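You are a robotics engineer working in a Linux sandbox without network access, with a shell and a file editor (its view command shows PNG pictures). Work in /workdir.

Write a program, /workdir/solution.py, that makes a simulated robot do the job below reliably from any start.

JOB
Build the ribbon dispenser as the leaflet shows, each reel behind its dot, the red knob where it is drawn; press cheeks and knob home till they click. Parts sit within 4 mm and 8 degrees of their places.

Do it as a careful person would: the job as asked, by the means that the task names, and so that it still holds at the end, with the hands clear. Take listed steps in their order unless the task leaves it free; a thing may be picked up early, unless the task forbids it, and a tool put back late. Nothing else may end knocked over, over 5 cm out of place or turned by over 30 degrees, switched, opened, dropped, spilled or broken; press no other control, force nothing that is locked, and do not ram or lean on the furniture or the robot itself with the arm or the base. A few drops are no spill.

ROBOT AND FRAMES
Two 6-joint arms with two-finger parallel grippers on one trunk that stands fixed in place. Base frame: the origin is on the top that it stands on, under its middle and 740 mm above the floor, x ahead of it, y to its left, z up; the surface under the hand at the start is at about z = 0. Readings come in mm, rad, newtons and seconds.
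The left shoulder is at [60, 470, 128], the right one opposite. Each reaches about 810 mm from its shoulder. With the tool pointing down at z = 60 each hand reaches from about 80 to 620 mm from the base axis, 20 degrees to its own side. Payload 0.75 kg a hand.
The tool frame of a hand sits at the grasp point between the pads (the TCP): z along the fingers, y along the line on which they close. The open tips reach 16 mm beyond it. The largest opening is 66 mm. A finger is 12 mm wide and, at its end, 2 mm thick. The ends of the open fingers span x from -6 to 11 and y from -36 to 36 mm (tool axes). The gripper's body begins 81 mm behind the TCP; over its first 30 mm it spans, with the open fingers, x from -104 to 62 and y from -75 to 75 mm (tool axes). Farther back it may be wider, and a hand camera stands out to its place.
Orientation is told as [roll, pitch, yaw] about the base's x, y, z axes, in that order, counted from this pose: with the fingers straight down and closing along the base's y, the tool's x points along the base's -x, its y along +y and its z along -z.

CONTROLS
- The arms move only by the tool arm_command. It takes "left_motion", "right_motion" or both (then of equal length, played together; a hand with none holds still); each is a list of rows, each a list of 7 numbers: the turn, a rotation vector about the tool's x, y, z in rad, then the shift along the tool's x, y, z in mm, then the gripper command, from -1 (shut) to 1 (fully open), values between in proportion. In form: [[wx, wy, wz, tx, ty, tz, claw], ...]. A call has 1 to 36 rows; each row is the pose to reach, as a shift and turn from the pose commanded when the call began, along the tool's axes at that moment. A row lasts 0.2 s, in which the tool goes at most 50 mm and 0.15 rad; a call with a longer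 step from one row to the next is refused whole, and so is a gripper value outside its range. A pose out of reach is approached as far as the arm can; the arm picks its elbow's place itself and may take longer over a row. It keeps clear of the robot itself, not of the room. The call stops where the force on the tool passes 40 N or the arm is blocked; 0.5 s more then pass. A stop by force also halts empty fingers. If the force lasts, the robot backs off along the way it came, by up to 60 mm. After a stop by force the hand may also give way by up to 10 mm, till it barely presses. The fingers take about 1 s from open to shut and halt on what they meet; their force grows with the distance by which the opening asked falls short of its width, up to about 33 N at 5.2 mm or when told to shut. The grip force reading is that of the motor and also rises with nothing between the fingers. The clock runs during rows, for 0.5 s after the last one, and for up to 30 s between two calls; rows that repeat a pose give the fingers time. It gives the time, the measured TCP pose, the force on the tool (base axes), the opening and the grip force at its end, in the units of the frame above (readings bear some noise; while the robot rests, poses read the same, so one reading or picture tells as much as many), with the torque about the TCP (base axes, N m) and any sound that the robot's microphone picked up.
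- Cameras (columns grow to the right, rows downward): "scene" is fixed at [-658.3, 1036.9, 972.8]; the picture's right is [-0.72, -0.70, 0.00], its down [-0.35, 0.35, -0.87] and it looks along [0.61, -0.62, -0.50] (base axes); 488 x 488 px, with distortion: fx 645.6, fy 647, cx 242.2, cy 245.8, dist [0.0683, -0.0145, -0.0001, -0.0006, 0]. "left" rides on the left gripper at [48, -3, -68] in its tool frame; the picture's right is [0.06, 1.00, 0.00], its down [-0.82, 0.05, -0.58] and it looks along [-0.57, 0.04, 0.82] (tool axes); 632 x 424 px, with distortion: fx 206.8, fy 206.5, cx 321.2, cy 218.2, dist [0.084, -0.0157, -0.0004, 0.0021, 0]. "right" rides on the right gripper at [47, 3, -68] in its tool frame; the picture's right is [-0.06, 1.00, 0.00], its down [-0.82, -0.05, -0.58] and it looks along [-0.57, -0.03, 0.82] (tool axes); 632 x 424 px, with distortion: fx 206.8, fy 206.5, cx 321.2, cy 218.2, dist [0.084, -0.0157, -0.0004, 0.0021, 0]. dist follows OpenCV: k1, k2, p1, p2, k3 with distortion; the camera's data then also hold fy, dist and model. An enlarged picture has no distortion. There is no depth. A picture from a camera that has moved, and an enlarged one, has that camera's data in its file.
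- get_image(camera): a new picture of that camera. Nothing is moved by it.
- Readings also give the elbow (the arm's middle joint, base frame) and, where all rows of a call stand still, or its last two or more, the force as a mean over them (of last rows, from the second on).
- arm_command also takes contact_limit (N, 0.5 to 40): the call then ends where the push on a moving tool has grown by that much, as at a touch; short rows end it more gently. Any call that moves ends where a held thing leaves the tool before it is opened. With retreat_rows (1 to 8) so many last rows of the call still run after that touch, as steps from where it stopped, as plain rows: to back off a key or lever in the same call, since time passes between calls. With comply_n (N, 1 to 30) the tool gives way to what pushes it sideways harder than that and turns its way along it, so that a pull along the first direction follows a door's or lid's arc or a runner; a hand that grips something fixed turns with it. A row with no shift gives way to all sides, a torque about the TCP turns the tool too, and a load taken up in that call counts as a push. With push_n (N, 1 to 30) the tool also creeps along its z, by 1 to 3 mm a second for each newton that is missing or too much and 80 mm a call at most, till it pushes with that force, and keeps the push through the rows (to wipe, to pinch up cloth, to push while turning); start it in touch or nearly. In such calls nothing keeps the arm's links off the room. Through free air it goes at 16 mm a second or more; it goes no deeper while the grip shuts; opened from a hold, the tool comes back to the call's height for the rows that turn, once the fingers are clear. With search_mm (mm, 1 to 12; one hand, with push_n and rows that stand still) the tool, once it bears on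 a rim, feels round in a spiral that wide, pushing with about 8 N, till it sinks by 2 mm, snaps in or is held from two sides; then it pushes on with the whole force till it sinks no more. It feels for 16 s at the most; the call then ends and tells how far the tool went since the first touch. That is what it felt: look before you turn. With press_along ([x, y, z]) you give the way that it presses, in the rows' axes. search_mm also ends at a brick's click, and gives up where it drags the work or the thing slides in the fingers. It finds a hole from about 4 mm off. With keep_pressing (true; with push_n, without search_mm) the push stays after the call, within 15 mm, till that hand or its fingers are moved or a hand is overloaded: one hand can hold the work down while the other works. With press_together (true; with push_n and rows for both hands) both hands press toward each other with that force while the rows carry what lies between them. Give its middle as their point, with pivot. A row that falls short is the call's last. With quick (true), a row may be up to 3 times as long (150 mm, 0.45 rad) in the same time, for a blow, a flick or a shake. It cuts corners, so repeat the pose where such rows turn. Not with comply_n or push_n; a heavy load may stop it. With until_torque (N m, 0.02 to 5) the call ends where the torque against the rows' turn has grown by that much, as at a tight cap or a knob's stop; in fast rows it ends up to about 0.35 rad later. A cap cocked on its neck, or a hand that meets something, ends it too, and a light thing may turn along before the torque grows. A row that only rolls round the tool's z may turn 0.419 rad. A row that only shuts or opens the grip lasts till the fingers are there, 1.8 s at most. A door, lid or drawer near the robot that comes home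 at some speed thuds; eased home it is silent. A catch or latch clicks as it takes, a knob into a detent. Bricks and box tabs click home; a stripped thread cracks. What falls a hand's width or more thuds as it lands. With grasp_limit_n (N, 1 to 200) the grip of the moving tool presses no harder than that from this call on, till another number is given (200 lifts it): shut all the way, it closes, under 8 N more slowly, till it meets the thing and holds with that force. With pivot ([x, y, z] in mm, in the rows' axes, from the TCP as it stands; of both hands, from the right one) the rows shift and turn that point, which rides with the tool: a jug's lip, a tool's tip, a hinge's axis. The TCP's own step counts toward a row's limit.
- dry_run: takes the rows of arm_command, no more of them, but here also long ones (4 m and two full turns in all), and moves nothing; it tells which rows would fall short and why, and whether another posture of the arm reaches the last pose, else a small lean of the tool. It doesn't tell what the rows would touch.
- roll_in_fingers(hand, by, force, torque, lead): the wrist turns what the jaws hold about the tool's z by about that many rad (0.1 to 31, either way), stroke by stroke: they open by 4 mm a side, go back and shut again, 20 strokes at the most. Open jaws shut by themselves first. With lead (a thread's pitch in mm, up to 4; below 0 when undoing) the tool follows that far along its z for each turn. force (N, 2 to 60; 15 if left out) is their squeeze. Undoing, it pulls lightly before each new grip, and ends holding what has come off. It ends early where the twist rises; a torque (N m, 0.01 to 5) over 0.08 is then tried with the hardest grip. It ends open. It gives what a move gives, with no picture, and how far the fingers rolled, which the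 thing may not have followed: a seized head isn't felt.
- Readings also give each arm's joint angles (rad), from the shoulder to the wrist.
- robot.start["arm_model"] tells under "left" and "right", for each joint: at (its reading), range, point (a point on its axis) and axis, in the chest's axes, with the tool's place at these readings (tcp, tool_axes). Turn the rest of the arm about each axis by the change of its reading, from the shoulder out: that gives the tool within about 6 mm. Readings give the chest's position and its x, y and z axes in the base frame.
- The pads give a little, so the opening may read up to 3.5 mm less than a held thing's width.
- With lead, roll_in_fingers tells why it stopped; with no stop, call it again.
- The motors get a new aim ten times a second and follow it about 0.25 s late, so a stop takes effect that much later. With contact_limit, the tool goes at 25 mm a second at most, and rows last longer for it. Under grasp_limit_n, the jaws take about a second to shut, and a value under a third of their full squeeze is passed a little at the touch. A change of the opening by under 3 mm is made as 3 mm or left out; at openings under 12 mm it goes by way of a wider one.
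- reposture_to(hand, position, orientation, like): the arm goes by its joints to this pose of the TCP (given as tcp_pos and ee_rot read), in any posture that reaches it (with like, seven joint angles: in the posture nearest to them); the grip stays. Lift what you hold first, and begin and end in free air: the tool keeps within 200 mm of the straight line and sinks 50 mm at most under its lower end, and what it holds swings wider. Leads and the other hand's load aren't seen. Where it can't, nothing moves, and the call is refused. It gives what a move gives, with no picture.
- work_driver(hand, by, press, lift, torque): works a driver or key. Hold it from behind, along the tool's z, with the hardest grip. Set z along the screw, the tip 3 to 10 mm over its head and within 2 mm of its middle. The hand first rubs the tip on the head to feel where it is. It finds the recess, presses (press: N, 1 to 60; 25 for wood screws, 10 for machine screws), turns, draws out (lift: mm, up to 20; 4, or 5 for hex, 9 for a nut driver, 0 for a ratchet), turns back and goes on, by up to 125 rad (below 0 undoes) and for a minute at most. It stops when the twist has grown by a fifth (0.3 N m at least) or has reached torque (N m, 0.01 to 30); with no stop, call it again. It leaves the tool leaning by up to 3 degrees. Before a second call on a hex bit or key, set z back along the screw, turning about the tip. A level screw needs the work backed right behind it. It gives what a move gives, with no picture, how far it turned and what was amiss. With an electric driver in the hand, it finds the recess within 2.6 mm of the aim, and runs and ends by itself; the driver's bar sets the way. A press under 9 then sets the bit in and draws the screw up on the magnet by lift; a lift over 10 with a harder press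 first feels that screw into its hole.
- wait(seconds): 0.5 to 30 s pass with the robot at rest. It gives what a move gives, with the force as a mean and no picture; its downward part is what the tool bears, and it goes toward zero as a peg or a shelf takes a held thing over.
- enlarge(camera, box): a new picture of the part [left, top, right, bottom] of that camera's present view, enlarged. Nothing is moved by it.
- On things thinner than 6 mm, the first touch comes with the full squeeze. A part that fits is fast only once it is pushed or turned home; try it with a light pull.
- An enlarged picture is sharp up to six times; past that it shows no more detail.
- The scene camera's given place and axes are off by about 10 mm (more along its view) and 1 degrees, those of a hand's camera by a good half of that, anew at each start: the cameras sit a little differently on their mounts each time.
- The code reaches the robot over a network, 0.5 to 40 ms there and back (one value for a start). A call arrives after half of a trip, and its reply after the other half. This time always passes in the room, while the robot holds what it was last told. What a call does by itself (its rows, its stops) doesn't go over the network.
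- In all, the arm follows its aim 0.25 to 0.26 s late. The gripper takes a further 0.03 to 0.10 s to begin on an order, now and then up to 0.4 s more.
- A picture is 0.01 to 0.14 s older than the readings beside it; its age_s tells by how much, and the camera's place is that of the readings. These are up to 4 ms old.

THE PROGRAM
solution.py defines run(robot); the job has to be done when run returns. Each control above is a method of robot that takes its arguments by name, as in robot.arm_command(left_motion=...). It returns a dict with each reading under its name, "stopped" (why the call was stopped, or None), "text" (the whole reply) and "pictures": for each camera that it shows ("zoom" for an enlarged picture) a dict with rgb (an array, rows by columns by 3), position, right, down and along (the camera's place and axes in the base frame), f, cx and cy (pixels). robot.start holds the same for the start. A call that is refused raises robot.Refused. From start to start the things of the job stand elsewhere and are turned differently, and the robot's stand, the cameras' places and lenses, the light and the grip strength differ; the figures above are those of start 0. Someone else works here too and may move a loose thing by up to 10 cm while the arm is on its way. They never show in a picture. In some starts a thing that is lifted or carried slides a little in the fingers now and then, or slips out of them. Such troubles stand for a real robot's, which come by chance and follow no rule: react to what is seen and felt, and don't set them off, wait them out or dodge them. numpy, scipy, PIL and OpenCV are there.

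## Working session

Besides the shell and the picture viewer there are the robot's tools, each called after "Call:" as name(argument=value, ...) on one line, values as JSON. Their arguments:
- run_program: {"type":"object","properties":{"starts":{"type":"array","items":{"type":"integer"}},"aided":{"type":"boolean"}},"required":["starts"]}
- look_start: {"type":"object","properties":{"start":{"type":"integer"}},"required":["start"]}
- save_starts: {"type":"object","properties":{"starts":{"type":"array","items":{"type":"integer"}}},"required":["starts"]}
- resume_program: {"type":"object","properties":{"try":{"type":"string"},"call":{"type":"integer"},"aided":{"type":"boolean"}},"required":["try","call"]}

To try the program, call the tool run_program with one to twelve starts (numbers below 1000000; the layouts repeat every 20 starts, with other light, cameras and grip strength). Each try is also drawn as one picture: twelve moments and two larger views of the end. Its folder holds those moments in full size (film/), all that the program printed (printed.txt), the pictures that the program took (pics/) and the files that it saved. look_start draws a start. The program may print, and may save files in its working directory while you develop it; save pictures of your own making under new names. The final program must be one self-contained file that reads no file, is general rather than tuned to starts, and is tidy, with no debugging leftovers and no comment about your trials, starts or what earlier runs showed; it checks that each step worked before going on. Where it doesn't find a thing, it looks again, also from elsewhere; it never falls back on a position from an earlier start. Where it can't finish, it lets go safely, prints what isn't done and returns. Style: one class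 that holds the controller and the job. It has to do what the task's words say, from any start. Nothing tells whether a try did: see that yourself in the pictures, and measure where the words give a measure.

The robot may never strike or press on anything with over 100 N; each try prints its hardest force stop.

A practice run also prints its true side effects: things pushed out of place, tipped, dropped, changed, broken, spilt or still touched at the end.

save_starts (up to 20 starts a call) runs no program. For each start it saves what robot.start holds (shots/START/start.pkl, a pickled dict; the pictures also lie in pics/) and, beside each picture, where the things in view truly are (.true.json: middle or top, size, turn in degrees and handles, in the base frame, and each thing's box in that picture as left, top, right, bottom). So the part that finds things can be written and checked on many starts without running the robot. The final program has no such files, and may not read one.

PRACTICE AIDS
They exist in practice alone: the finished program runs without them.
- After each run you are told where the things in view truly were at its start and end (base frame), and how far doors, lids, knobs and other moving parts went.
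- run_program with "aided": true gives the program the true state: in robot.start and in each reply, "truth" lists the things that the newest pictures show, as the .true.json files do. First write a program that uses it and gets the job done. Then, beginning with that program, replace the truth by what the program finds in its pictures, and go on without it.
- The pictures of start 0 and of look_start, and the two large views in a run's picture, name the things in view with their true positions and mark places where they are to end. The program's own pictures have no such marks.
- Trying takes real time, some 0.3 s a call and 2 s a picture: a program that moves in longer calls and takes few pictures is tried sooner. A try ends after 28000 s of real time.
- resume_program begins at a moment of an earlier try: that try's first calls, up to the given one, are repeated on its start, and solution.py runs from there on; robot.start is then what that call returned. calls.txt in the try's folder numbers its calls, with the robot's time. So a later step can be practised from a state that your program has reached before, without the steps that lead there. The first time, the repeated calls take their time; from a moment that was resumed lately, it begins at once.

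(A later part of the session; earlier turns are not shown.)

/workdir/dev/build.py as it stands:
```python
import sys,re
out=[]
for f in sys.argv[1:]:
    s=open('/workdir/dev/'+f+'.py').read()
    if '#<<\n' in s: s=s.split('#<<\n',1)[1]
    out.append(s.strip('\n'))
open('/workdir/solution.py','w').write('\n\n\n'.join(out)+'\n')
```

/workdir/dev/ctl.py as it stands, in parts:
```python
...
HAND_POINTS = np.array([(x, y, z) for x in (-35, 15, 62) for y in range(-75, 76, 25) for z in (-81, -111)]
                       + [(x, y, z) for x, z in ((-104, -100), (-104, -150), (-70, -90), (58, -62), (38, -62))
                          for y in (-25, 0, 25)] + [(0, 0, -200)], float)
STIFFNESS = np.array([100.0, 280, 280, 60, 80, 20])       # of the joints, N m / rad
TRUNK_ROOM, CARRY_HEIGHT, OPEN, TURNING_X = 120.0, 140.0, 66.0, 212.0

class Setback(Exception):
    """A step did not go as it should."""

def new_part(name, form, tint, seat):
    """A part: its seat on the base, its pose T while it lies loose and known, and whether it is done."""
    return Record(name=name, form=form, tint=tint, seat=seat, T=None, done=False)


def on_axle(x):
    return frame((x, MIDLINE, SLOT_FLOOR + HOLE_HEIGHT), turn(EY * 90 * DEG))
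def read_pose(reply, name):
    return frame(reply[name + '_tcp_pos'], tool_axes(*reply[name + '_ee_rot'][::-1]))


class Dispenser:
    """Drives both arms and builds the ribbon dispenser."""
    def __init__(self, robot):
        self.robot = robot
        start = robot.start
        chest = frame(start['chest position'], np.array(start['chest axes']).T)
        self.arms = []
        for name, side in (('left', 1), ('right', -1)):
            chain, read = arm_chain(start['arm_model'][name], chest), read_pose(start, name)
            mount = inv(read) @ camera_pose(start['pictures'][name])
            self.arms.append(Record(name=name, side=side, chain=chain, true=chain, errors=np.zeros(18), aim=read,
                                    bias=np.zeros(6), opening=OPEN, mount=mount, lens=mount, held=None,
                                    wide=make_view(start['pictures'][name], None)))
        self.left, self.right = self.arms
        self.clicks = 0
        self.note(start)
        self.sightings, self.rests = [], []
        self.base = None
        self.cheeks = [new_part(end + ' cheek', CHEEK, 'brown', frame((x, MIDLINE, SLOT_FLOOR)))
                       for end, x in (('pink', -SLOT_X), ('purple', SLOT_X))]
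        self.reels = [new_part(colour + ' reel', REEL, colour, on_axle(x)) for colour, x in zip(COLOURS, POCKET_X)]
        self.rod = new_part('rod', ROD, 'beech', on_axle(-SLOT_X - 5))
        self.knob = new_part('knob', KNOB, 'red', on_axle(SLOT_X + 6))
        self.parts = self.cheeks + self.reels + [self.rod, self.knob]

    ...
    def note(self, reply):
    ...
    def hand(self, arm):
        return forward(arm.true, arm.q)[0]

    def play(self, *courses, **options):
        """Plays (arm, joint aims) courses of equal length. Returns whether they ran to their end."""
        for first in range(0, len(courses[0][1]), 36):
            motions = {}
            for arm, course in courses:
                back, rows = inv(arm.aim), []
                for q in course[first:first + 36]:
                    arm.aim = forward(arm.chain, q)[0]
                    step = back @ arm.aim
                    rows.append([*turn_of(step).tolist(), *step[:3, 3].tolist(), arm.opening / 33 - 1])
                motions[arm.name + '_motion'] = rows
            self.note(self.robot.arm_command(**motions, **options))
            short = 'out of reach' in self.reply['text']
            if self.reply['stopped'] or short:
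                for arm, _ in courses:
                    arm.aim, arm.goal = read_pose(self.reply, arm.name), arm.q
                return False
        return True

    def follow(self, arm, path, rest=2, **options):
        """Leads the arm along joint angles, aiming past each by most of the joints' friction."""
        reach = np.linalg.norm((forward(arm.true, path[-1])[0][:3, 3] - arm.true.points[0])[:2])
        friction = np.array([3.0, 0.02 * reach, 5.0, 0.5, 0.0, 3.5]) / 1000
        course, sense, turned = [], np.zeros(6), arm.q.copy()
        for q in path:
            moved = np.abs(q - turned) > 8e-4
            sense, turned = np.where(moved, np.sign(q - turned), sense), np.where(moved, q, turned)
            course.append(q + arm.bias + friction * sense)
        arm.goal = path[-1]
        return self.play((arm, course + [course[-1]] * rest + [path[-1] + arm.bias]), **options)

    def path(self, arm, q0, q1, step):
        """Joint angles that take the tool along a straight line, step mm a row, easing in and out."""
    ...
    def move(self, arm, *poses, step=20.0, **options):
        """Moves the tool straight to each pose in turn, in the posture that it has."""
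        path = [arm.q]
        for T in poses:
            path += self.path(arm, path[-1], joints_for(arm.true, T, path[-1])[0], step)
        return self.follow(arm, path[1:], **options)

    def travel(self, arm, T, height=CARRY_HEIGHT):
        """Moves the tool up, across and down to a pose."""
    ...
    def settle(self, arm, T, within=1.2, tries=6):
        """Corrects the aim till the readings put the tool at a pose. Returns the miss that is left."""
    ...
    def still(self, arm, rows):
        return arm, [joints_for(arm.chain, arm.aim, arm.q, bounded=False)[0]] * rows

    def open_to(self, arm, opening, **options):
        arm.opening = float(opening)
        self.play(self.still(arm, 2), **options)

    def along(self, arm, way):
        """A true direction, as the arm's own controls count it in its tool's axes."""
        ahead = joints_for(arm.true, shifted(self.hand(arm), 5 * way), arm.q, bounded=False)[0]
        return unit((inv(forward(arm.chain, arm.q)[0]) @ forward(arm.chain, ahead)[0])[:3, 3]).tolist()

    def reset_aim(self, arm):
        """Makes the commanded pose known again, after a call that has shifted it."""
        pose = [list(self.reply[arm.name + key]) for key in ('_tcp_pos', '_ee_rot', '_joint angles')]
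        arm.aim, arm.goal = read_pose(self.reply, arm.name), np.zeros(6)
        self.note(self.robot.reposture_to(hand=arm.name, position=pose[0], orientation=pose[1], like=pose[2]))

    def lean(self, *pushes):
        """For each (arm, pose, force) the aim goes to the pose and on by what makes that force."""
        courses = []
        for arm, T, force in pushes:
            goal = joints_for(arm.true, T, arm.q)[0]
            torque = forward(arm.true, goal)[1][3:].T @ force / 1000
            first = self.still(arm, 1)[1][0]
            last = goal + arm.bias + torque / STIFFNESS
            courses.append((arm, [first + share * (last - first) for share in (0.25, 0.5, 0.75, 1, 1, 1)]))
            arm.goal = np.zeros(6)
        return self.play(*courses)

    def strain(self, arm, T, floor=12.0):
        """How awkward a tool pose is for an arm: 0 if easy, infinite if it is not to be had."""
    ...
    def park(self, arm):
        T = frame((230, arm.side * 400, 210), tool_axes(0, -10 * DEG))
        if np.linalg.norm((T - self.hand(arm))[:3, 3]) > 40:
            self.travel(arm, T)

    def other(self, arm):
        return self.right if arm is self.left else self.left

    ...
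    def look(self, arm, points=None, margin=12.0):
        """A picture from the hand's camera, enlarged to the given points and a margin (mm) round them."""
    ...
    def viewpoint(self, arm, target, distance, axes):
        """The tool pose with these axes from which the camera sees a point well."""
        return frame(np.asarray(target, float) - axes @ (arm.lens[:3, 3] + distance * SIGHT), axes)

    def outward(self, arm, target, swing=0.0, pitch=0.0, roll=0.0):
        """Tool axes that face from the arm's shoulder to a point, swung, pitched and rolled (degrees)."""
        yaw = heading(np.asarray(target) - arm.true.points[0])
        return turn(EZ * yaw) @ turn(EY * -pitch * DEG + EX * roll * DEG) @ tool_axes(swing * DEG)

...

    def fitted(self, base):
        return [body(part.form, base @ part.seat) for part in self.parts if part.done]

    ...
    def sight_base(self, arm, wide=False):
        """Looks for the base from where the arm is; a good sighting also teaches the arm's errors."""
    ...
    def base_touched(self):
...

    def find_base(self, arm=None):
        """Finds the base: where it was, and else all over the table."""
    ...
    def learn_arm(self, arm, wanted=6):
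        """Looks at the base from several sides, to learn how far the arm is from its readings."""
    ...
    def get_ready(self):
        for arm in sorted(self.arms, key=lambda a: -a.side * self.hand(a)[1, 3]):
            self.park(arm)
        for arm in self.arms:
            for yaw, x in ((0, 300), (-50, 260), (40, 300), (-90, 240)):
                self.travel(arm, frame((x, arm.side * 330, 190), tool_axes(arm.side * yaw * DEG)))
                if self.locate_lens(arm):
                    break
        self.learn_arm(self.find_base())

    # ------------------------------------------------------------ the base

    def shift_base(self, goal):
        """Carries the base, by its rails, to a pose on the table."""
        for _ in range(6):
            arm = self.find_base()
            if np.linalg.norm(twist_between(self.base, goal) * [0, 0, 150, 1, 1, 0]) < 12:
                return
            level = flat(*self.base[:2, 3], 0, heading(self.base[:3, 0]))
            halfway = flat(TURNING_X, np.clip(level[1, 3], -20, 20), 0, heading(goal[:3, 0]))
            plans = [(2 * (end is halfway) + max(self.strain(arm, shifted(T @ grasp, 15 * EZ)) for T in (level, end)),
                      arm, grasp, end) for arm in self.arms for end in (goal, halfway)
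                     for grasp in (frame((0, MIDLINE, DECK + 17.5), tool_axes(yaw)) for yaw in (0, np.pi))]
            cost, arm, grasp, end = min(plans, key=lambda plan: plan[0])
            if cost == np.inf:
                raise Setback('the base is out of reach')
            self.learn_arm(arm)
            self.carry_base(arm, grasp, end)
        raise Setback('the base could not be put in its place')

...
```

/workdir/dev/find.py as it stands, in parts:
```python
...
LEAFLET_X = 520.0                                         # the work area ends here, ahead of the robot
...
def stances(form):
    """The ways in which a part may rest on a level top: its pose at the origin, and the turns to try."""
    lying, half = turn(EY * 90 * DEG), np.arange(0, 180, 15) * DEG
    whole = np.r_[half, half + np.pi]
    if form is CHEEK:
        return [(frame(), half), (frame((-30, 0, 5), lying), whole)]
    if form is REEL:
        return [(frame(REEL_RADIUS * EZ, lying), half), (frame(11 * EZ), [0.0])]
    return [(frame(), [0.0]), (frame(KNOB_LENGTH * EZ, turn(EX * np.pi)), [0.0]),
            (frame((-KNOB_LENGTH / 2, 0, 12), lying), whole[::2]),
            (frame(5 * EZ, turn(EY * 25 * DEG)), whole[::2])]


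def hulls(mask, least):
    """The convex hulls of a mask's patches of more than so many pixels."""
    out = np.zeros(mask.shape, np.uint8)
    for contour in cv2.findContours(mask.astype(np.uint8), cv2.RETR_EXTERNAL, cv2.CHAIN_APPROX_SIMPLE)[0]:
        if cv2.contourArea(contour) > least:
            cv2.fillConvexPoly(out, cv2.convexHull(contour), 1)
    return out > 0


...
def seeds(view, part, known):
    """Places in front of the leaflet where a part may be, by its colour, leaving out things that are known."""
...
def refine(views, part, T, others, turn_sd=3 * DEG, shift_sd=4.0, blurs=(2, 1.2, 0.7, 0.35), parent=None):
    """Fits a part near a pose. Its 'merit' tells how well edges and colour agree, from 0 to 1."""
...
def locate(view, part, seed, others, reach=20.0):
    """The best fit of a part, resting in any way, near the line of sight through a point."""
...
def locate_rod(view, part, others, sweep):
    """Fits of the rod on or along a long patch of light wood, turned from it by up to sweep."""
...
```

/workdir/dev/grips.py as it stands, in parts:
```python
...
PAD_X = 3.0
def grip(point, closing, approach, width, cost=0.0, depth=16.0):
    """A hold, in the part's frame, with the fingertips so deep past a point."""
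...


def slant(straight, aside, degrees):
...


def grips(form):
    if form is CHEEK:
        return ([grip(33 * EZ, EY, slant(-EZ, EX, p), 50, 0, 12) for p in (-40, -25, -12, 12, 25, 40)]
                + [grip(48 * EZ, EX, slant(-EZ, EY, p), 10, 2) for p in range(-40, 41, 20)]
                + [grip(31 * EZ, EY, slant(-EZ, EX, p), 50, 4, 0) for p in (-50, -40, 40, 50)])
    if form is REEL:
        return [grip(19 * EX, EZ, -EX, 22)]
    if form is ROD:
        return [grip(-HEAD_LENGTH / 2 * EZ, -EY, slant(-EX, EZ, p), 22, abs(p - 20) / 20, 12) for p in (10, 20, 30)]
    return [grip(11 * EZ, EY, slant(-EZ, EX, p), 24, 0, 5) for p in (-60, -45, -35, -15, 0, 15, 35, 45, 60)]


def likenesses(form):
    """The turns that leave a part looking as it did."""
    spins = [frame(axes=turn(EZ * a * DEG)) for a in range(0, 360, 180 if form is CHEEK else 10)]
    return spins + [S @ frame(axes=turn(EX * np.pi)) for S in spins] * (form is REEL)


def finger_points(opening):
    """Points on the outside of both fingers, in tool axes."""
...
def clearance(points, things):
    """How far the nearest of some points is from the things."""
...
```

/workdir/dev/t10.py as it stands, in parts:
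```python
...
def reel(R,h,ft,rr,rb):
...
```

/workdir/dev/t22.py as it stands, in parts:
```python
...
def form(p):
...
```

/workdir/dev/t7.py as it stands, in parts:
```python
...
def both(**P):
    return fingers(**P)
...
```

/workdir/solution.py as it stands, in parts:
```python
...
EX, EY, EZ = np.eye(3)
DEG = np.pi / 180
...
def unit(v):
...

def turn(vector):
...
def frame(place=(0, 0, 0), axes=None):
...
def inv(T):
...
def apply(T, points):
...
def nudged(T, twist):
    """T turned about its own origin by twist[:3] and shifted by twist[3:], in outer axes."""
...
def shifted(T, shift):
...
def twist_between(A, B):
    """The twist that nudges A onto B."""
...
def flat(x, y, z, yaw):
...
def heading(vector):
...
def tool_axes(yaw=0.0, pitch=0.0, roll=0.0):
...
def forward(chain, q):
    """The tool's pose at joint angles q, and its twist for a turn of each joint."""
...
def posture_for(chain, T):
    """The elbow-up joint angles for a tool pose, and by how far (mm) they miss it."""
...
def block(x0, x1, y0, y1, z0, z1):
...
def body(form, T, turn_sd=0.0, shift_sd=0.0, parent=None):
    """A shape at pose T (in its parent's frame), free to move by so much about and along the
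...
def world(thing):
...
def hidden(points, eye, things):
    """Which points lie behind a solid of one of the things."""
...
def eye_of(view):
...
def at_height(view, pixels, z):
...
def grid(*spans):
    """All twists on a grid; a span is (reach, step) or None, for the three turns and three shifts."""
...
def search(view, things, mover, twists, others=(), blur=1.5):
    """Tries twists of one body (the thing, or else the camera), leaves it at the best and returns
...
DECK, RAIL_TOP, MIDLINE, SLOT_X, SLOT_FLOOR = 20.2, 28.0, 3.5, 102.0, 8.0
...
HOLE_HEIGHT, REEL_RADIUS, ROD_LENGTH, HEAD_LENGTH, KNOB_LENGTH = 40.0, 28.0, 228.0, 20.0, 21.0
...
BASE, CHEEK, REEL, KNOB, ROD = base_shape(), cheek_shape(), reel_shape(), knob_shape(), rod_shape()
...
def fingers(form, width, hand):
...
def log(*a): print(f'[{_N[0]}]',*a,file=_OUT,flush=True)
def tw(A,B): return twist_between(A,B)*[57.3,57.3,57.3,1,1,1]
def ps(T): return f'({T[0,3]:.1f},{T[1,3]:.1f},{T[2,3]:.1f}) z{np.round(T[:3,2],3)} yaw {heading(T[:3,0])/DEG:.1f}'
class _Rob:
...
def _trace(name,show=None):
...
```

```bash
cd /workdir/dev; cp ctl.py ctl_v1.py; cp job.py job_v1.py; python3 - <<'E'
import re
s=open('ctl.py').read()
s=s.replace("TRUNK_ROOM, CARRY_HEIGHT, OPEN, TURNING_X = 120.0, 140.0, 66.0, 212.0",
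"TRUNK_ROOM, CARRY_HEIGHT, OPEN, TURNING_X = 128.0, 140.0, 66.0, 212.0")
s=s.replace('''def new_part(name, form, tint, seat):
    """A part: its seat on the base, its pose T while it lies loose and known, and whether it is done."""
    return Record(name=name, form=form, tint=tint, seat=seat, T=None, done=False)
''','''def new_part(name, form, tint, seat):
    """A part: its seat on the base, its pose T while it lies loose and known, where to look for it
    first, whether it is on its seat, and whether it is done."""
    near = np.array([420.0, -210 if form is REEL else 130, 0])
    return Record(name=name, form=form, tint=tint, seat=seat, T=None, near=near, placed=False, done=False)
''')
s=s.replace("bias=np.zeros(6), opening=OPEN, mount=mount, lens=mount, held=None,","bias=np.zeros(6), adrift=False, opening=OPEN, mount=mount, lens=mount, held=None,")
old=s[s.index("            short = 'out of reach'"):s.index("    def follow(")]
s=s.replace(old,'''            stopped = self.reply['stopped'] or 'out of reach' in self.reply['text']
            if stopped or 'push_n' in options:
                for arm, _ in courses:
                    arm.aim, arm.goal, arm.adrift = read_pose(self.reply, arm.name), np.zeros(6), True
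            if 'left the tool' in (self.reply['stopped'] or ''):
                raise Setback('a part has slipped from the fingers')
            if stopped:
                return False
        return True

''')
s=s.replace('''        reach = np.linalg.norm((forward(arm.true, path[-1])''','''        self.reset_aim(arm)
        reach = np.linalg.norm((forward(arm.true, path[-1])''')
old=s[s.index("    def reset_aim("):s.index("    def lean(")]
s=s.replace(old,'''    def retreat(self, arm, shift):
        """Shifts the aim straight, from wherever it is."""
        length = np.linalg.norm(shift)
        way, count = np.array(self.along(arm, unit(shift))), int(length / 8) + 1
        rows = [[0, 0, 0, *(way * length * min(1, (i + 1) / count)).tolist(), arm.opening / 33 - 1] for i in range(count + 1)]
        self.note(self.robot.arm_command(**{arm.name + '_motion': rows}))
        arm.aim, arm.goal, arm.adrift = read_pose(self.reply, arm.name), np.zeros(6), True

    def reset_aim(self, arm):
        """Makes the commanded pose known again, if a call has shifted it."""
        if arm.adrift:
            aim = forward(arm.chain, arm.q + arm.bias)[0]
            angles = Rotation.from_matrix(aim[:3, :3] @ tool_axes()).as_euler('xyz')
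            try:
                self.note(self.robot.reposture_to(hand=arm.name, position=aim[:3, 3].tolist(), orientation=angles.tolist(),
                                                  like=list(self.reply[arm.name + '_joint angles'])))
            except self.robot.Refused:
                return
            arm.aim, arm.adrift = aim, False

''')
s=s.replace("for part in self.parts if part.done]","for part in self.parts if part.placed]")
s=s.replace('''        self.learn_arm(self.find_base())
''','''        self.learn_arm(self.find_base())
        self.learn_arm(self.right)
''')
s=s.replace("        self.base = None\n","        self.base = self.station = None\n        self.limits = []\n")
s=s.replace("halfway = flat(TURNING_X, np.clip(level[1, 3], -20, 20), 0, heading(goal[:3, 0]))","halfway = flat(TURNING_X, np.clip(level[1, 3], -20, 20), 0, heading(goal[:3, 0]))")
open('ctl.py','w').write(s)

s=open('grips.py').read()
old=s[s.index("def grips(form)"):s.index("def likenesses")]
s=s.replace(old,'''def grips(form):
    if form is CHEEK:
        return ([grip(33 * EZ, EY, slant(-EZ, EX, p), 50, 0, 12) for p in (-40, -25, -12, 0, 12, 25, 40)]
                + [grip(48 * EZ, EX, slant(-EZ, EY, p), 10, 2) for p in range(-40, 41, 20)]
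                + [grip(31 * EZ, EY, slant(-EZ, EX, p), 50, 2, 0) for p in (-55, -45, -35, 35, 45, 55)]
                + [grip(25 * EZ, EY, slant(-EZ, EX, p), 50, 2, 3) for p in (-90, 90)])
    if form is REEL:
        return ([grip(19 * EX, EZ, -EX, 22)]
                + [grip(6 * EZ, EY, slant(-EZ, EX, p), 56, 2, 12) for p in (-55, -45, -35, 0, 35, 45, 55)])
    if form is ROD:
        return [grip(-HEAD_LENGTH / 2 * EZ, -EY, slant(-EX, EZ, p), 22, abs(p - 20) / 20 + (depth < 12), depth)
                for p in (10, 20, 30) for depth in (12, 7)]
    return [grip(12 * EZ, EY, slant(-EZ, EX, p), 24, 0, 5) for p in (-90, -65, -45, -35, -15, 0, 15, 35, 45, 65, 90)]


''')
open('grips.py','w').write(s)
E
cat > job.py <<'E'
#<<
    # ------------------------------------------------------------ finding the parts

    def surroundings(self, but=None):
        """The base and all parts whose places are known."""
        return ([body(BASE, self.base)] + self.fitted(self.base, but)
                + [body(part.form, part.T) for part in self.parts if part.T is not None and part is not but])

    def spot(self, arm, parts):
        """Looks for parts from where the arm is."""
        wide = self.look(arm)
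        for part in parts:
            known = self.surroundings()
            if part.form is ROD:
                self.spot_rod(arm, wide, known)
                continue
            for seed in seeds(wide, part, [thing for thing in known if thing.form is BASE or thing.form is CHEEK])[:5]:
                if not hidden(seed[None], eye_of(wide), wide.fingers)[0]:
                    view = self.look(arm, seed, 50)
                    thing = locate(view, part, seed, view.fingers + known)
                    if thing.merit > 0.6:
                        part.T = thing.T
                        break

    def spot_rod(self, arm, wide, known):
        best = Record(merit=0.55, T=None)
        view = self.look(arm, at_height(wide, wide.centre + [(-130, -170), (130, 0)], 10), 0)
        for guess in locate_rod(view, self.rod, view.fingers + known, 0)[:3]:
            near = self.look(arm, apply(guess.T, [(0, 0, -10), (0, 0, 30)]), 25)
            search(near, [guess], guess, grid(None, None, None, (12, 1), (12, 1), None), near.fingers + known, 1.0)
            thing = refine([near, view], self.rod, guess.T, near.fingers + known, 1.5 * DEG, 4.0)
            best = max(best, thing, key=lambda t: t.merit)
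        self.rod.T = best.T

    def survey(self, parts):
        """Looks for parts from one lookout after another, the nearest to where they should be first."""
        lookouts = [(arm, np.array([x, arm.side * y, 10.0])) for arm in self.arms
                    for x, y in ((430, 210 - 80 * (arm is self.left)), (300, 60), (400, 40), (280, 250), (400, 380),
                                 (170, 180), (250, 450))]
        for arm, target in sorted(lookouts, key=lambda lookout: np.linalg.norm((lookout[1] - parts[0].near)[:2])):
            missing = [part for part in parts if part.T is None and not part.placed]
            if not missing:
                return
            for axes in (tool_axes(0, -15 * DEG), self.outward(arm, target, 0, 25), self.outward(arm, target)):
                T = self.viewpoint(arm, target, 320, axes)
                if self.strain(arm, T) < np.inf and not arm.held:
                    self.park(self.other(arm))
                    arm.opening = OPEN
                    self.travel(arm, T)
                    self.spot(arm, missing)
                    break

    def resight(self, arm, part):
        """Looks again at a loose part, which has to be where it was."""
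        view = self.look(arm, apply(part.T, part.form.edges[::5, :3]), 14)
        others = view.fingers + self.surroundings(part)
        thing = body(part.form, part.T)
        search(view, [thing], thing, grid(None, None, None, (8, 1), (8, 1), None), others, 1.0)
        thing = refine([view], part, thing.T, others, np.array([1.5, 1.5, 3]) * DEG, (4, 4, 3), (1.2, 0.7, 0.35))
        part.near, part.T = part.T[:3, 3], thing.T if thing.merit > 0.6 else None
        if part.T is None:
            raise Setback('the %s is not where it was' % part.name)

    # ------------------------------------------------------------ planning

    def access(self, arm, part, T, hold, others):
        """The easiest way to have the hand at a hold of a part that is at T: its cost, and the
        part's pose as that hold counts it."""
        outline = np.vstack([finger_points(min(hold.width + 8, OPEN)), HAND_POINTS])
        bottom = apply(T, part.form.edges[:, :3])[:, 2].min()
        best = Record(cost=np.inf)
        for likeness in likenesses(part.form):
            tool = T @ likeness @ hold.T
            if tool[2, 2] > -0.4:
                continue
            points = apply(tool, outline)
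            if points[:, 2].min() < bottom or (points[:, 0] - 0.33 * points[:, 2]).max() > LEAFLET_X:
                continue
            room = min(clearance(points, others), clearance(points[-len(HAND_POINTS):], self.limits))
            if room > 1:
                cost = (self.strain(arm, tool) + 2 * (1 + tool[2, 2]) + max(0.0, 4 - room) / 2
                        + 0.3 * max(0.0, tool[0, 0]))
                if cost < best.cost:
                    best = Record(cost=cost, T=T @ likeness)
        return best

    def stops(self, part, others):
        """Poses in which a part may be put down, on the free table round the base."""
        y = self.station[1, 3]
        for place in ((322, -40), (322, 40), (240, y + 185), (240, y - 185), (150, y + 140), (150, y - 140)):
            for stance, yaws in stances(part.form)[:2]:
                for yaw in yaws[::3]:
                    T = flat(*place, 0, yaw) @ frame(apply(stance, part.form.middle) * [-1, -1, 0]) @ stance
                    if clearance(apply(T, part.form.edges[:, :3]), others + self.limits) > 8:
                        yield T

    def route(self, part):
        """The best arm and hold to bring a part to its seat, or else to a stop on the way there."""
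        others = self.surroundings(part)

        def open_ways(T, ways):
            found = [Record(arm=w.arm, hold=w.hold, start=w.end, end=self.access(w.arm, part, T, w.hold, others),
                            cost=w.cost) for w in ways]
            for way in found:
                way.cost += way.end.cost
            return sorted([way for way in found if way.cost < np.inf], key=lambda way: way.cost)

        ways = [Record(arm=arm, hold=hold, end=None, cost=hold.cost) for arm in self.arms for hold in grips(part.form)]
        takes, seat = open_ways(part.T, ways), self.base @ part.seat
        plans = [Record(final=True, **vars(way)) for way in open_ways(seat, takes)[:1]]
        if takes and not (plans and plans[0].cost < 7):
            fits = open_ways(seat, ways)
            for stop in self.stops(part, others):
                for way in open_ways(stop, takes)[:1]:
                    way.cost += 3 + min([onward.cost for onward in open_ways(stop, fits)] + [30])
                    plans.append(Record(final=False, **vars(way)))
        if not plans:
            part.near, part.T = part.T[:3, 3], None
            raise Setback('the %s is out of reach' % part.name)
        return min(plans, key=lambda plan: plan.cost)

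    # ------------------------------------------------------------ taking and holding

    def backed(self, T, distance):
        return T @ frame((0, 0, -distance))

    def take(self, part, plan):
        """Takes a part and lifts it clear."""
        arm, hold, part.T = plan.arm, plan.hold, plan.start.T
        self.park(self.other(arm))
        arm.opening = OPEN
        self.travel(arm, self.backed(part.T @ hold.T, 75))
        self.resight(arm, part)
        arm.opening = min(hold.width + 18, OPEN)
        self.move(arm, self.backed(part.T @ hold.T, 40))
        self.settle(arm, self.backed(part.T @ hold.T, 40), 1.5, 3)
        self.resight(arm, part)
        self.move(arm, part.T @ hold.T, step=10)
        self.settle(arm, part.T @ hold.T, 1.0, 3)
        slide = twist_between(inv(hold.T), inv(self.hand(arm)) @ part.T) * [0, 1, 0, 1, 0, 1]
        self.open_to(arm, 0)
        arm.held, part.T = Record(part=part, hold=hold, T=nudged(inv(hold.T), slide)), None
        self.check_grip(arm)
        self.move(arm, shifted(self.hand(arm), 25 * EZ), step=10)
        self.check_held(arm)

    def gripping(self, arm):
        return -4.5 < arm.width - arm.held.hold.width < 2.5

    def check_grip(self, arm):
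        if not self.gripping(arm):
            raise Setback('the %s is not in the fingers' % arm.held.part.name)

    def check_held(self, arm):
        """Sees how the part sits in the fingers."""
        self.check_grip(arm)
        part = arm.held.part
        view = self.look(arm, apply(self.hand(arm) @ arm.held.T, part.form.edges[::5, :3]), 12)
        others = view.fingers + self.surroundings(part)
        pad = body(None, np.eye(4), parent=body(None, frame(PAD_X * EX), parent=view.hand))
        thing = body(part.form, frame(-PAD_X * EX) @ arm.held.T, parent=pad)
        search(view, [thing], pad, grid(None, (15 * DEG, 1.5 * DEG), None, (9, 1), None, (12, 1)), others, 1.0)
        fits = [refine([view], part, T, others, np.array([1, 2, 1]) * DEG, (2, 1, 2), (1.0, 0.5, 0.25), view.hand)
                for T in (arm.held.T, inv(view.hand.T) @ world(thing))]
        best = fits[int(fits[1].merit > fits[0].merit + 0.04)]
        log('held', part.name, round(fits[0].merit, 2), round(fits[1].merit, 2), tw(arm.held.T, best.T))
        if best.merit > 0.55:
            arm.held.T = best.T
        return best.merit > 0.55

    def let_go(self, arm, room=8.0):
        """Opens the fingers by so much and backs off. Returns where the part was left."""
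        T = self.hand(arm) @ arm.held.T
        self.open_to(arm, min(arm.held.hold.width + room, OPEN))
        arm.held = None
        self.back_off(arm)
        return T

    def back_off(self, arm, distance=60.0):
        if arm.adrift:
            self.retreat(arm, -distance * self.hand(arm)[:3, 2])
        else:
            self.move(arm, self.backed(self.hand(arm), distance))

    def set_down(self, arm, T):
        part = arm.held.part
        self.travel(arm, shifted(T @ inv(arm.held.T), 25 * EZ))
        self.check_held(arm)
        tool = T @ inv(arm.held.T)
        self.settle(arm, shifted(tool, 10 * EZ), 1.5, 4)
        self.move(arm, shifted(tool, -1.0 * EZ), step=4)
        self.let_go(arm, 16)
        part.T = T

    def holding(self, arm, T):
        """The tool's pose with its part at T in the base's frame."""
        return self.base @ T @ inv(arm.held.T)

    def held_at(self, arm):
        """The held part's pose in the base's frame."""
        return inv(self.base) @ self.hand(arm) @ arm.held.T

    def see_base(self, arm):
        if not self.sight_base(arm) and not self.sight_base(arm, wide=True):
            raise Setback('the base is not where it was')

    def bring(self, arm, T, within=1.0):
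        """Brings the held part to a pose in the base's frame, by a fresh look at both."""
        self.move(arm, self.holding(arm, T), step=12)
        self.see_base(arm)
        self.check_held(arm)
        self.settle(arm, self.holding(arm, T), within)

    def fetch(self, part, offset):
        """Takes a part and carries it near its seat. Returns the arm and the seat as its hold counts it."""
        for _ in range(4):
            self.survey([part])
            if part.T is None:
                raise Setback('the %s is not to be seen' % part.name)
            plan = self.route(part)
            log('plan', part.name, plan.final, round(plan.cost, 2), plan.arm.name, plan.hold.width, ps(plan.start.T @ plan.hold.T), ps(plan.end.T @ plan.hold.T))
            seat = inv(self.base) @ plan.end.T
            self.take(part, plan)
            if plan.final:
                self.travel(plan.arm, self.holding(plan.arm, shifted(seat, offset)))
                self.see_base(plan.arm)
                self.check_held(plan.arm)
                return plan.arm, seat
            self.set_down(plan.arm, plan.end.T)
        raise Setback('the %s cannot be brought to its place' % part.name)

    def seen_at(self, arm, part, T):
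        """The fit of a part near a pose in the base's frame."""
        view = self.look(arm, apply(self.base @ T, part.form.edges[::5, :3]), 14)
        thing = refine([view], part, T, view.fingers + self.surroundings(part), parent=body(None, self.base))
        log('seat', part.name, round(thing.merit, 2), tw(part.seat, thing.T))
        return thing

    # ------------------------------------------------------------ cheeks and reels

    def fit_cheek(self, part):
        arm, seat = self.fetch(part, 50 * EZ)
        for spiral in (3, 3, 4, 5):
            self.bring(arm, shifted(seat, (DECK - SLOT_FLOOR + 2) * EZ))
            self.base_touched()
            self.play(self.still(arm, 3), push_n=10, press_along=self.along(arm, -EZ), search_mm=spiral)
            bears = bool(self.reply['stopped'])
            self.see_base(arm)
            self.check_held(arm)
            log('entered', bears, tw(seat, self.held_at(arm)), arm.force)
            if bears and self.held_at(arm)[2, 3] < DECK - 5:
                break
            self.retreat(arm, 30 * EZ)
        else:
            raise Setback('the %s does not go into its slot' % part.name)
        self.let_go(arm, 30)
        part.placed = True
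        self.sight_base(arm)
        self.seen_at(arm, part, part.seat)
        self.press_cheek(part)

    def press_cheek(self, part):
        ways = [(arm, self.base @ part.seat @ frame((0, 0, 61 + 16), tool_axes(yaw)) @ frame((-PAD_X, 0, 0)))
                for arm in self.arms for yaw in (0, np.pi)]
        arm, home = min(ways, key=lambda way: self.strain(*way) + abs(posture_for(way[0].true, way[1])[0][5]) / 10)
        home = inv(self.base) @ home
        self.park(self.other(arm))
        arm.opening = OPEN
        self.travel(arm, self.base @ shifted(home, 50 * EZ))
        self.see_base(arm)
        self.seen_at(arm, part, part.seat)
        arm.opening = 12
        self.move(arm, self.base @ shifted(home, 10 * EZ))
        self.settle(arm, self.base @ shifted(home, 10 * EZ))
        clicks = self.clicks
        self.base_touched()
        self.move(arm, self.base @ shifted(home, 2 * EZ), step=3)
        for force in range(5, 70, 5):
            went = self.lean((arm, self.base @ shifted(home, 2 * EZ), -force * EZ))
            miss = twist_between(home, inv(self.base) @ self.hand(arm))
            log('thumb', arm.name, force, tw(home, inv(self.base) @ self.hand(arm)), arm.force)
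            if self.clicks > clicks or not went or miss[5] < -6 or np.hypot(*miss[3:5]) > 8:
                break
        if arm.adrift:
            self.retreat(arm, 30 * EZ)
        self.move(arm, self.base @ shifted(home, 15 * EZ))
        arm.opening = OPEN
        self.move(arm, self.base @ shifted(home, 50 * EZ))
        self.see_base(arm)
        self.seen_at(arm, part, part.seat)
        part.done = self.clicks > clicks

    def fit_reel(self, part):
        arm, seat = self.fetch(part, 50 * EZ)
        self.bring(arm, shifted(seat, 12 * EZ))
        self.base_touched()
        self.move(arm, self.holding(arm, seat), step=4)
        log('after', tw(seat, self.held_at(arm)), arm.force)
        self.let_go(arm)
        part.placed = part.done = True
        self.sight_base(arm)
        self.seen_at(arm, part, part.seat)

    # ------------------------------------------------------------ rod and knob

    def fit_rod(self, part):
        arm, seat = self.fetch(part, -(ROD_LENGTH + 20) * EX + 15 * EZ)
        self.bring(arm, shifted(seat, -(ROD_LENGTH + 6) * EX))
        self.bring(arm, shifted(seat, -(ROD_LENGTH + 5) * EX), 0.8)
        self.base_touched()
        for out in (ROD_LENGTH - 20, 160, 110, 70, 32, 10, 0):
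            self.move(arm, self.holding(arm, shifted(seat, -out * EX)), step=8)
            log('rod', out, tw(shifted(seat, -out * EX), self.held_at(arm)), arm.force)
            self.sight_base(arm)
            self.check_held(arm)
            log('rod', out, tw(shifted(seat, -out * EX), self.held_at(arm)), arm.force)
        self.let_go(arm, 20)
        part.placed = part.done = True
        self.sight_base(arm)
        self.seen_at(arm, part, part.seat)

    def backing(self, side, x):
        """The tool's pose, in the base's frame, with the back of its shut fingers flat against an end
        of the rod; side is 1 for the knob's end."""
        axes = tool_axes(np.pi * (side > 0), -20 * DEG)
        return frame(np.array([x, MIDLINE, SLOT_FLOOR + HOLE_HEIGHT - 10]) - axes @ [-1.2, 0, 16], axes)

    def fit_knob(self, part):
        arm, seat = self.fetch(part, 35 * EX + 15 * EZ)
        helper = self.other(arm)
        stay = self.backing(-1, -SLOT_X - 5 - HEAD_LENGTH)
        helper.opening = OPEN
        self.travel(helper, self.base @ shifted(stay, [-20, 0, 40]))
        self.see_base(helper)
        self.seen_at(helper, self.rod, self.rod.seat)
        helper.opening = 0
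        self.move(helper, self.base @ shifted(stay, -8 * EX))
        self.settle(helper, self.base @ shifted(stay, -8 * EX))
        self.move(helper, self.base @ stay, step=3)
        self.bring(arm, shifted(seat, 19 * EX - 0.8 * EZ), 0.8)
        clicks = self.clicks
        self.base_touched()
        self.move(arm, self.holding(arm, shifted(seat, 5 * EX - 0.8 * EZ)), step=3)
        way = self.base[:3, 0]
        for force in range(4, 50, 4):
            went = self.lean((arm, self.holding(arm, shifted(seat, 3 * EX - 0.8 * EZ)), -force * way), (helper, self.base @ stay, force * way))
            log('knob', force, tw(seat, self.held_at(arm)), arm.force, tw(stay, inv(self.base) @ self.hand(helper)), helper.force)
            if self.clicks > clicks or not went:
                break
        self.lean((arm, self.hand(arm), 0 * way), (helper, self.hand(helper), 0 * way))
        self.see_base(arm)
        self.check_held(arm)
        log('knob end', tw(seat, self.held_at(arm)))
        self.move(helper, shifted(self.hand(helper), -10 * way))
        self.let_go(arm, 16)
        self.back_off(helper)
        part.placed, part.done = True, self.clicks > clicks
        self.see_base(arm)
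        self.seen_at(arm, part, part.seat)

    # ------------------------------------------------------------ the whole job

    def choose_station(self):
        """Picks the place to build in, between the rack and the board, and marks what the hands keep off."""
        self.survey(self.reels)
        rack = np.clip(np.median([reel.T[1, 3] for reel in self.reels if reel.T is not None] or [-290]), -300, -130)
        self.station = flat(240, 0.6 * rack + 84, 0, -90 * DEG)
        self.limits = [body(Record(solids=[solid]), np.eye(4)) for solid in
                       (block(350, 520, -500, 500, -9, 26), block(190, 520, rack + 595, 900, -9, 118))]
E
python3 - <<'E'
s=open('/workdir/dev/ctl.py').read()
s=s.replace('''    def fitted(self, base):
        return [body(part.form, base @ part.seat) for part in self.parts if part.placed]''','''    def fitted(self, base, but=None):
        return [body(part.form, base @ part.seat) for part in self.parts if part.placed and part is not but]''')
open('/workdir/dev/ctl.py','w').write(s)
s=open('/workdir/dev/find.py').read()
old=s[s.index("    if form is CHEEK:\n        return [(frame(), half)"):s.index("def hulls")]
s=s.replace(old,'''    if form is CHEEK:
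        return [(frame(), half), (frame((-30, 0, 5), lying), whole), (frame((0, 30, 25), turn(EX * 90 * DEG)), whole)]
    if form is REEL:
        return [(frame(REEL_RADIUS * EZ, lying), half), (frame(11 * EZ), [0.0])]
    if form is ROD:
        return [(frame(11 * EZ, turn(EY * 91.5 * DEG)), whole)]
    return [(frame(), [0.0]), (frame((-KNOB_LENGTH / 2, 0, 12), lying), whole[::2]),
            (frame(KNOB_LENGTH * EZ, turn(EX * np.pi)), [0.0]), (frame(5 * EZ, turn(EY * 25 * DEG)), whole[::2])]


''')
open('/workdir/dev/find.py','w').write(s)
E
cat > e5.py <<'E'
#<<
for _n in('take','fetch','survey','spot','fit_cheek','fit_reel','fit_rod','fit_knob','let_go','bring','set_down','route'): _trace(_n)
_trace('resight',lambda s,r,arm,p:ps(p.T))
def run(robot):
    j=Dispenser(_Rob(robot))
    try:
        j.get_ready()
        j.choose_station(); log('station',ps(j.station))
        j.shift_base(j.station)
        for arm in j.arms: j.learn_arm(arm)
        j.survey(j.cheeks+[j.knob])
        j.cheeks[0].T,j.cheeks[1].T=sorted([c.T for c in j.cheeks],key=lambda T:-T[1,3])
        for p in j.parts:
            if p.T is not None: log(p.name,ps(p.T))
        for c in j.cheeks: j.fit_cheek(c)
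        for c in j.reels: j.fit_reel(c)
        j.fit_rod(j.rod)
        j.fit_knob(j.knob)
        for a in j.arms: j.park(a)
    except Exception: log(_tb.format_exc()); print('FAILED')
E
python3 build.py geom kin fit shapes find grips ctl job devtail e5; python3 -m py_compile ../solution.py && echo ok
```

```text
ok
```

Call:
run_program(starts=[3,10,13])

```text
start 3: the program ran to its end; ended at 83 s after 36 calls; force stops 0; side effects: none; picture: runs/016_start3/film.png
truly, at the start (base frame, mm): dispenser base middle [235.0, -66.0, 14.0], turned -124.0 degrees; satin reel middle [421.0, -168.0, 36.0], turned 180.0 degrees; satin reel middle [421.0, -56.0, 36.0], turned 180.0 degrees; satin reel middle [421.0, -224.0, 36.0], turned 180.0 degrees; satin reel middle [421.0, -112.0, 36.0], turned 180.0 degrees; dispenser rod middle [382.0, 192.0, 27.0], turned 0.0 degrees; end cheek middle [461.0, 171.0, 39.0], turned -90.0 degrees; end cheek middle [461.0, 96.0, 39.0], turned -90.0 degrees; rod knob middle [463.0, 207.0, 19.0], turned 154.0 degrees; reel rack middle [420.0, -140.0, 8.0], turned -90.0 degrees; parts board middle [428.0, 191.0, 14.0], turned -90.0 degrees; dispenser leaflet middle [631.0, -3.0, 133.0], turned -92.0 degrees
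truly, at the end (base frame, mm): dispenser base middle [242.0, -6.0, 14.0], turned -90.0 degrees; satin reel middle [421.0, -168.0, 36.0], turned 180.0 degrees; satin reel middle [421.0, -56.0, 36.0], turned 180.0 degrees; satin reel middle [421.0, -224.0, 36.0], turned 180.0 degrees; satin reel middle [421.0, -112.0, 36.0], turned 180.0 degrees; dispenser rod middle [382.0, 192.0, 27.0], turned 0.0 degrees; end cheek middle [461.0, 171.0, 39.0], turned -90.0 degrees; end cheek middle [461.0, 96.0, 39.0], turned -90.0 degrees; rod knob middle [463.0, 207.0, 19.0], turned 154.0 degrees; reel rack middle [420.0, -140.0, 8.0], turned -90.0 degrees; teal t-shirt middle [331.0, 573.0, 36.0], its own corners (two of the hem, then the upper outer ends) [[335.0, 494.0, 5.0], [327.0, 566.0, 5.0], [429.0, 622.0, 5.0], [254.0, 518.0, 5.0]], the middle of its top edge [354.0, 657.0, 9.0], 20% lying open; parts board middle [428.0, 191.0, 14.0], turned -90.0 degrees; washing tub middle [340.0, 570.0, 35.0], turned 0.0 degrees; dispenser leaflet middle [631.0, -3.0, 133.0], turned -92.0 degrees
FAILED

start 10: the program ran to its end; ended at 99 s after 44 calls; force stops 0; side effects: none; picture: runs/016_start10/film.png
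truly, at the start (base frame, mm): dispenser base middle [240.0, -81.0, 14.0], turned 102.0 degrees; satin reel middle [421.0, -318.0, 36.0], turned 180.0 degrees; satin reel middle [421.0, -206.0, 36.0], turned 180.0 degrees; satin reel middle [421.0, -374.0, 36.0], turned 180.0 degrees; satin reel middle [421.0, -262.0, 36.0], turned 180.0 degrees; dispenser rod middle [384.0, 41.0, 27.0], turned 0.0 degrees; end cheek middle [463.0, 20.0, 39.0], turned -90.0 degrees; end cheek middle [463.0, -55.0, 39.0], turned -90.0 degrees; rod knob middle [483.0, 167.0, 19.0], turned -48.0 degrees; parts board middle [430.0, 40.0, 14.0], turned -90.0 degrees; reel rack middle [420.0, -290.0, 8.0], turned -90.0 degrees; dispenser leaflet middle [620.0, -256.0, 133.0], turned -92.0 degrees; teal t-shirt middle [331.0, 423.0, 36.0], its own corners (two of the hem, then the upper outer ends) [[335.0, 344.0, 5.0], [327.0, 416.0, 5.0], [429.0, 472.0, 5.0], [254.0, 368.0, 5.0]], the middle of its top edge [354.0, 507.0, 9.0], 20% lying open; washing tub middle [340.0, 420.0, 35.0], turned 0.0 degrees
truly, at the end (base frame, mm): dispenser base middle [172.0, -127.0, 14.0], turned 99.0 degrees; satin reel middle [421.0, -318.0, 36.0], turned 180.0 degrees; satin reel middle [421.0, -206.0, 36.0], turned 180.0 degrees; satin reel middle [421.0, -374.0, 36.0], turned 180.0 degrees; satin reel middle [421.0, -262.0, 36.0], turned 180.0 degrees; dispenser rod middle [384.0, 41.0, 27.0], turned 0.0 degrees; end cheek middle [463.0, 20.0, 39.0], turned -90.0 degrees; end cheek middle [463.0, -55.0, 39.0], turned -90.0 degrees; rod knob middle [483.0, 167.0, 19.0], turned -48.0 degrees; teal t-shirt middle [331.0, 423.0, 36.0], its own corners (two of the hem, then the upper outer ends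) [[335.0, 344.0, 5.0], [327.0, 416.0, 5.0], [429.0, 472.0, 5.0], [254.0, 368.0, 5.0]], the middle of its top edge [354.0, 507.0, 9.0], 20% lying open; washing tub middle [340.0, 420.0, 35.0], turned 0.0 degrees; parts board middle [430.0, 40.0, 14.0], turned -90.0 degrees; reel rack middle [420.0, -290.0, 8.0], turned -90.0 degrees; dispenser leaflet middle [620.0, -256.0, 133.0], turned -92.0 degrees
FAILED

start 13: the program ran to its end; ended at 362 s after 187 calls; force stops 0; side effects: none; picture: runs/016_start13/film.png
truly, at the start (base frame, mm): dispenser base middle [253.0, -42.0, 14.0], turned -102.0 degrees; satin reel middle [421.0, -218.0, 36.0], turned 180.0 degrees; satin reel middle [421.0, -106.0, 36.0], turned 180.0 degrees; satin reel middle [421.0, -274.0, 36.0], turned 180.0 degrees; satin reel middle [421.0, -162.0, 36.0], turned 180.0 degrees; dispenser rod middle [384.0, 141.0, 27.0], turned 0.0 degrees; end cheek middle [463.0, 120.0, 39.0], turned -90.0 degrees; end cheek middle [463.0, 45.0, 39.0], turned -90.0 degrees; rod knob middle [461.0, 222.0, 19.0], turned 75.0 degrees; parts board middle [430.0, 140.0, 14.0], turned -90.0 degrees; reel rack middle [420.0, -190.0, 8.0], turned -90.0 degrees; dispenser leaflet middle [623.0, -50.0, 133.0], turned -88.0 degrees; teal t-shirt middle [331.0, 523.0, 36.0], its own corners (two of the hem, then the upper outer ends) [[335.0, 444.0, 5.0], [327.0, 516.0, 5.0], [429.0, 572.0, 5.0], [254.0, 468.0, 5.0]], the middle of its top edge [354.0, 607.0, 9.0], 20% lying open; washing tub middle [340.0, 520.0, 35.0], turned 0.0 degrees
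truly, at the end (base frame, mm): dispenser base middle [251.0, -28.0, 14.0], turned -90.0 degrees; satin reel middle [421.0, -218.0, 36.0], turned 180.0 degrees; satin reel middle [421.0, -106.0, 36.0], turned 180.0 degrees; satin reel middle [421.0, -274.0, 36.0], turned 180.0 degrees; satin reel middle [421.0, -162.0, 36.0], turned 180.0 degrees; dispenser rod middle [384.0, 141.0, 27.0], turned 0.0 degrees; end cheek middle [255.0, 74.0, 39.0], turned 90.0 degrees; end cheek middle [254.0, -130.0, 39.0], turned -90.0 degrees; rod knob middle [461.0, 222.0, 19.0], turned 75.0 degrees; reel rack middle [420.0, -190.0, 8.0], turned -90.0 degrees; teal t-shirt middle [331.0, 523.0, 36.0], its own corners (two of the hem, then the upper outer ends) [[335.0, 444.0, 5.0], [327.0, 516.0, 5.0], [429.0, 572.0, 5.0], [254.0, 468.0, 5.0]], the middle of its top edge [354.0, 607.0, 9.0], 20% lying open; dispenser leaflet middle [623.0, -50.0, 133.0], turned -88.0 degrees; washing tub middle [340.0, 520.0, 35.0], turned 0.0 degrees; parts board middle [430.0, 140.0, 14.0], turned -90.0 degrees; checked napkin middle [309.0, -634.0, 20.0], its own corners [[237.0, -585.0, 1.0], [278.0, -693.0, 1.0], [277.0, -670.0, 38.0], [365.0, -513.0, 3.0]], 22% lying open
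FAILED
```

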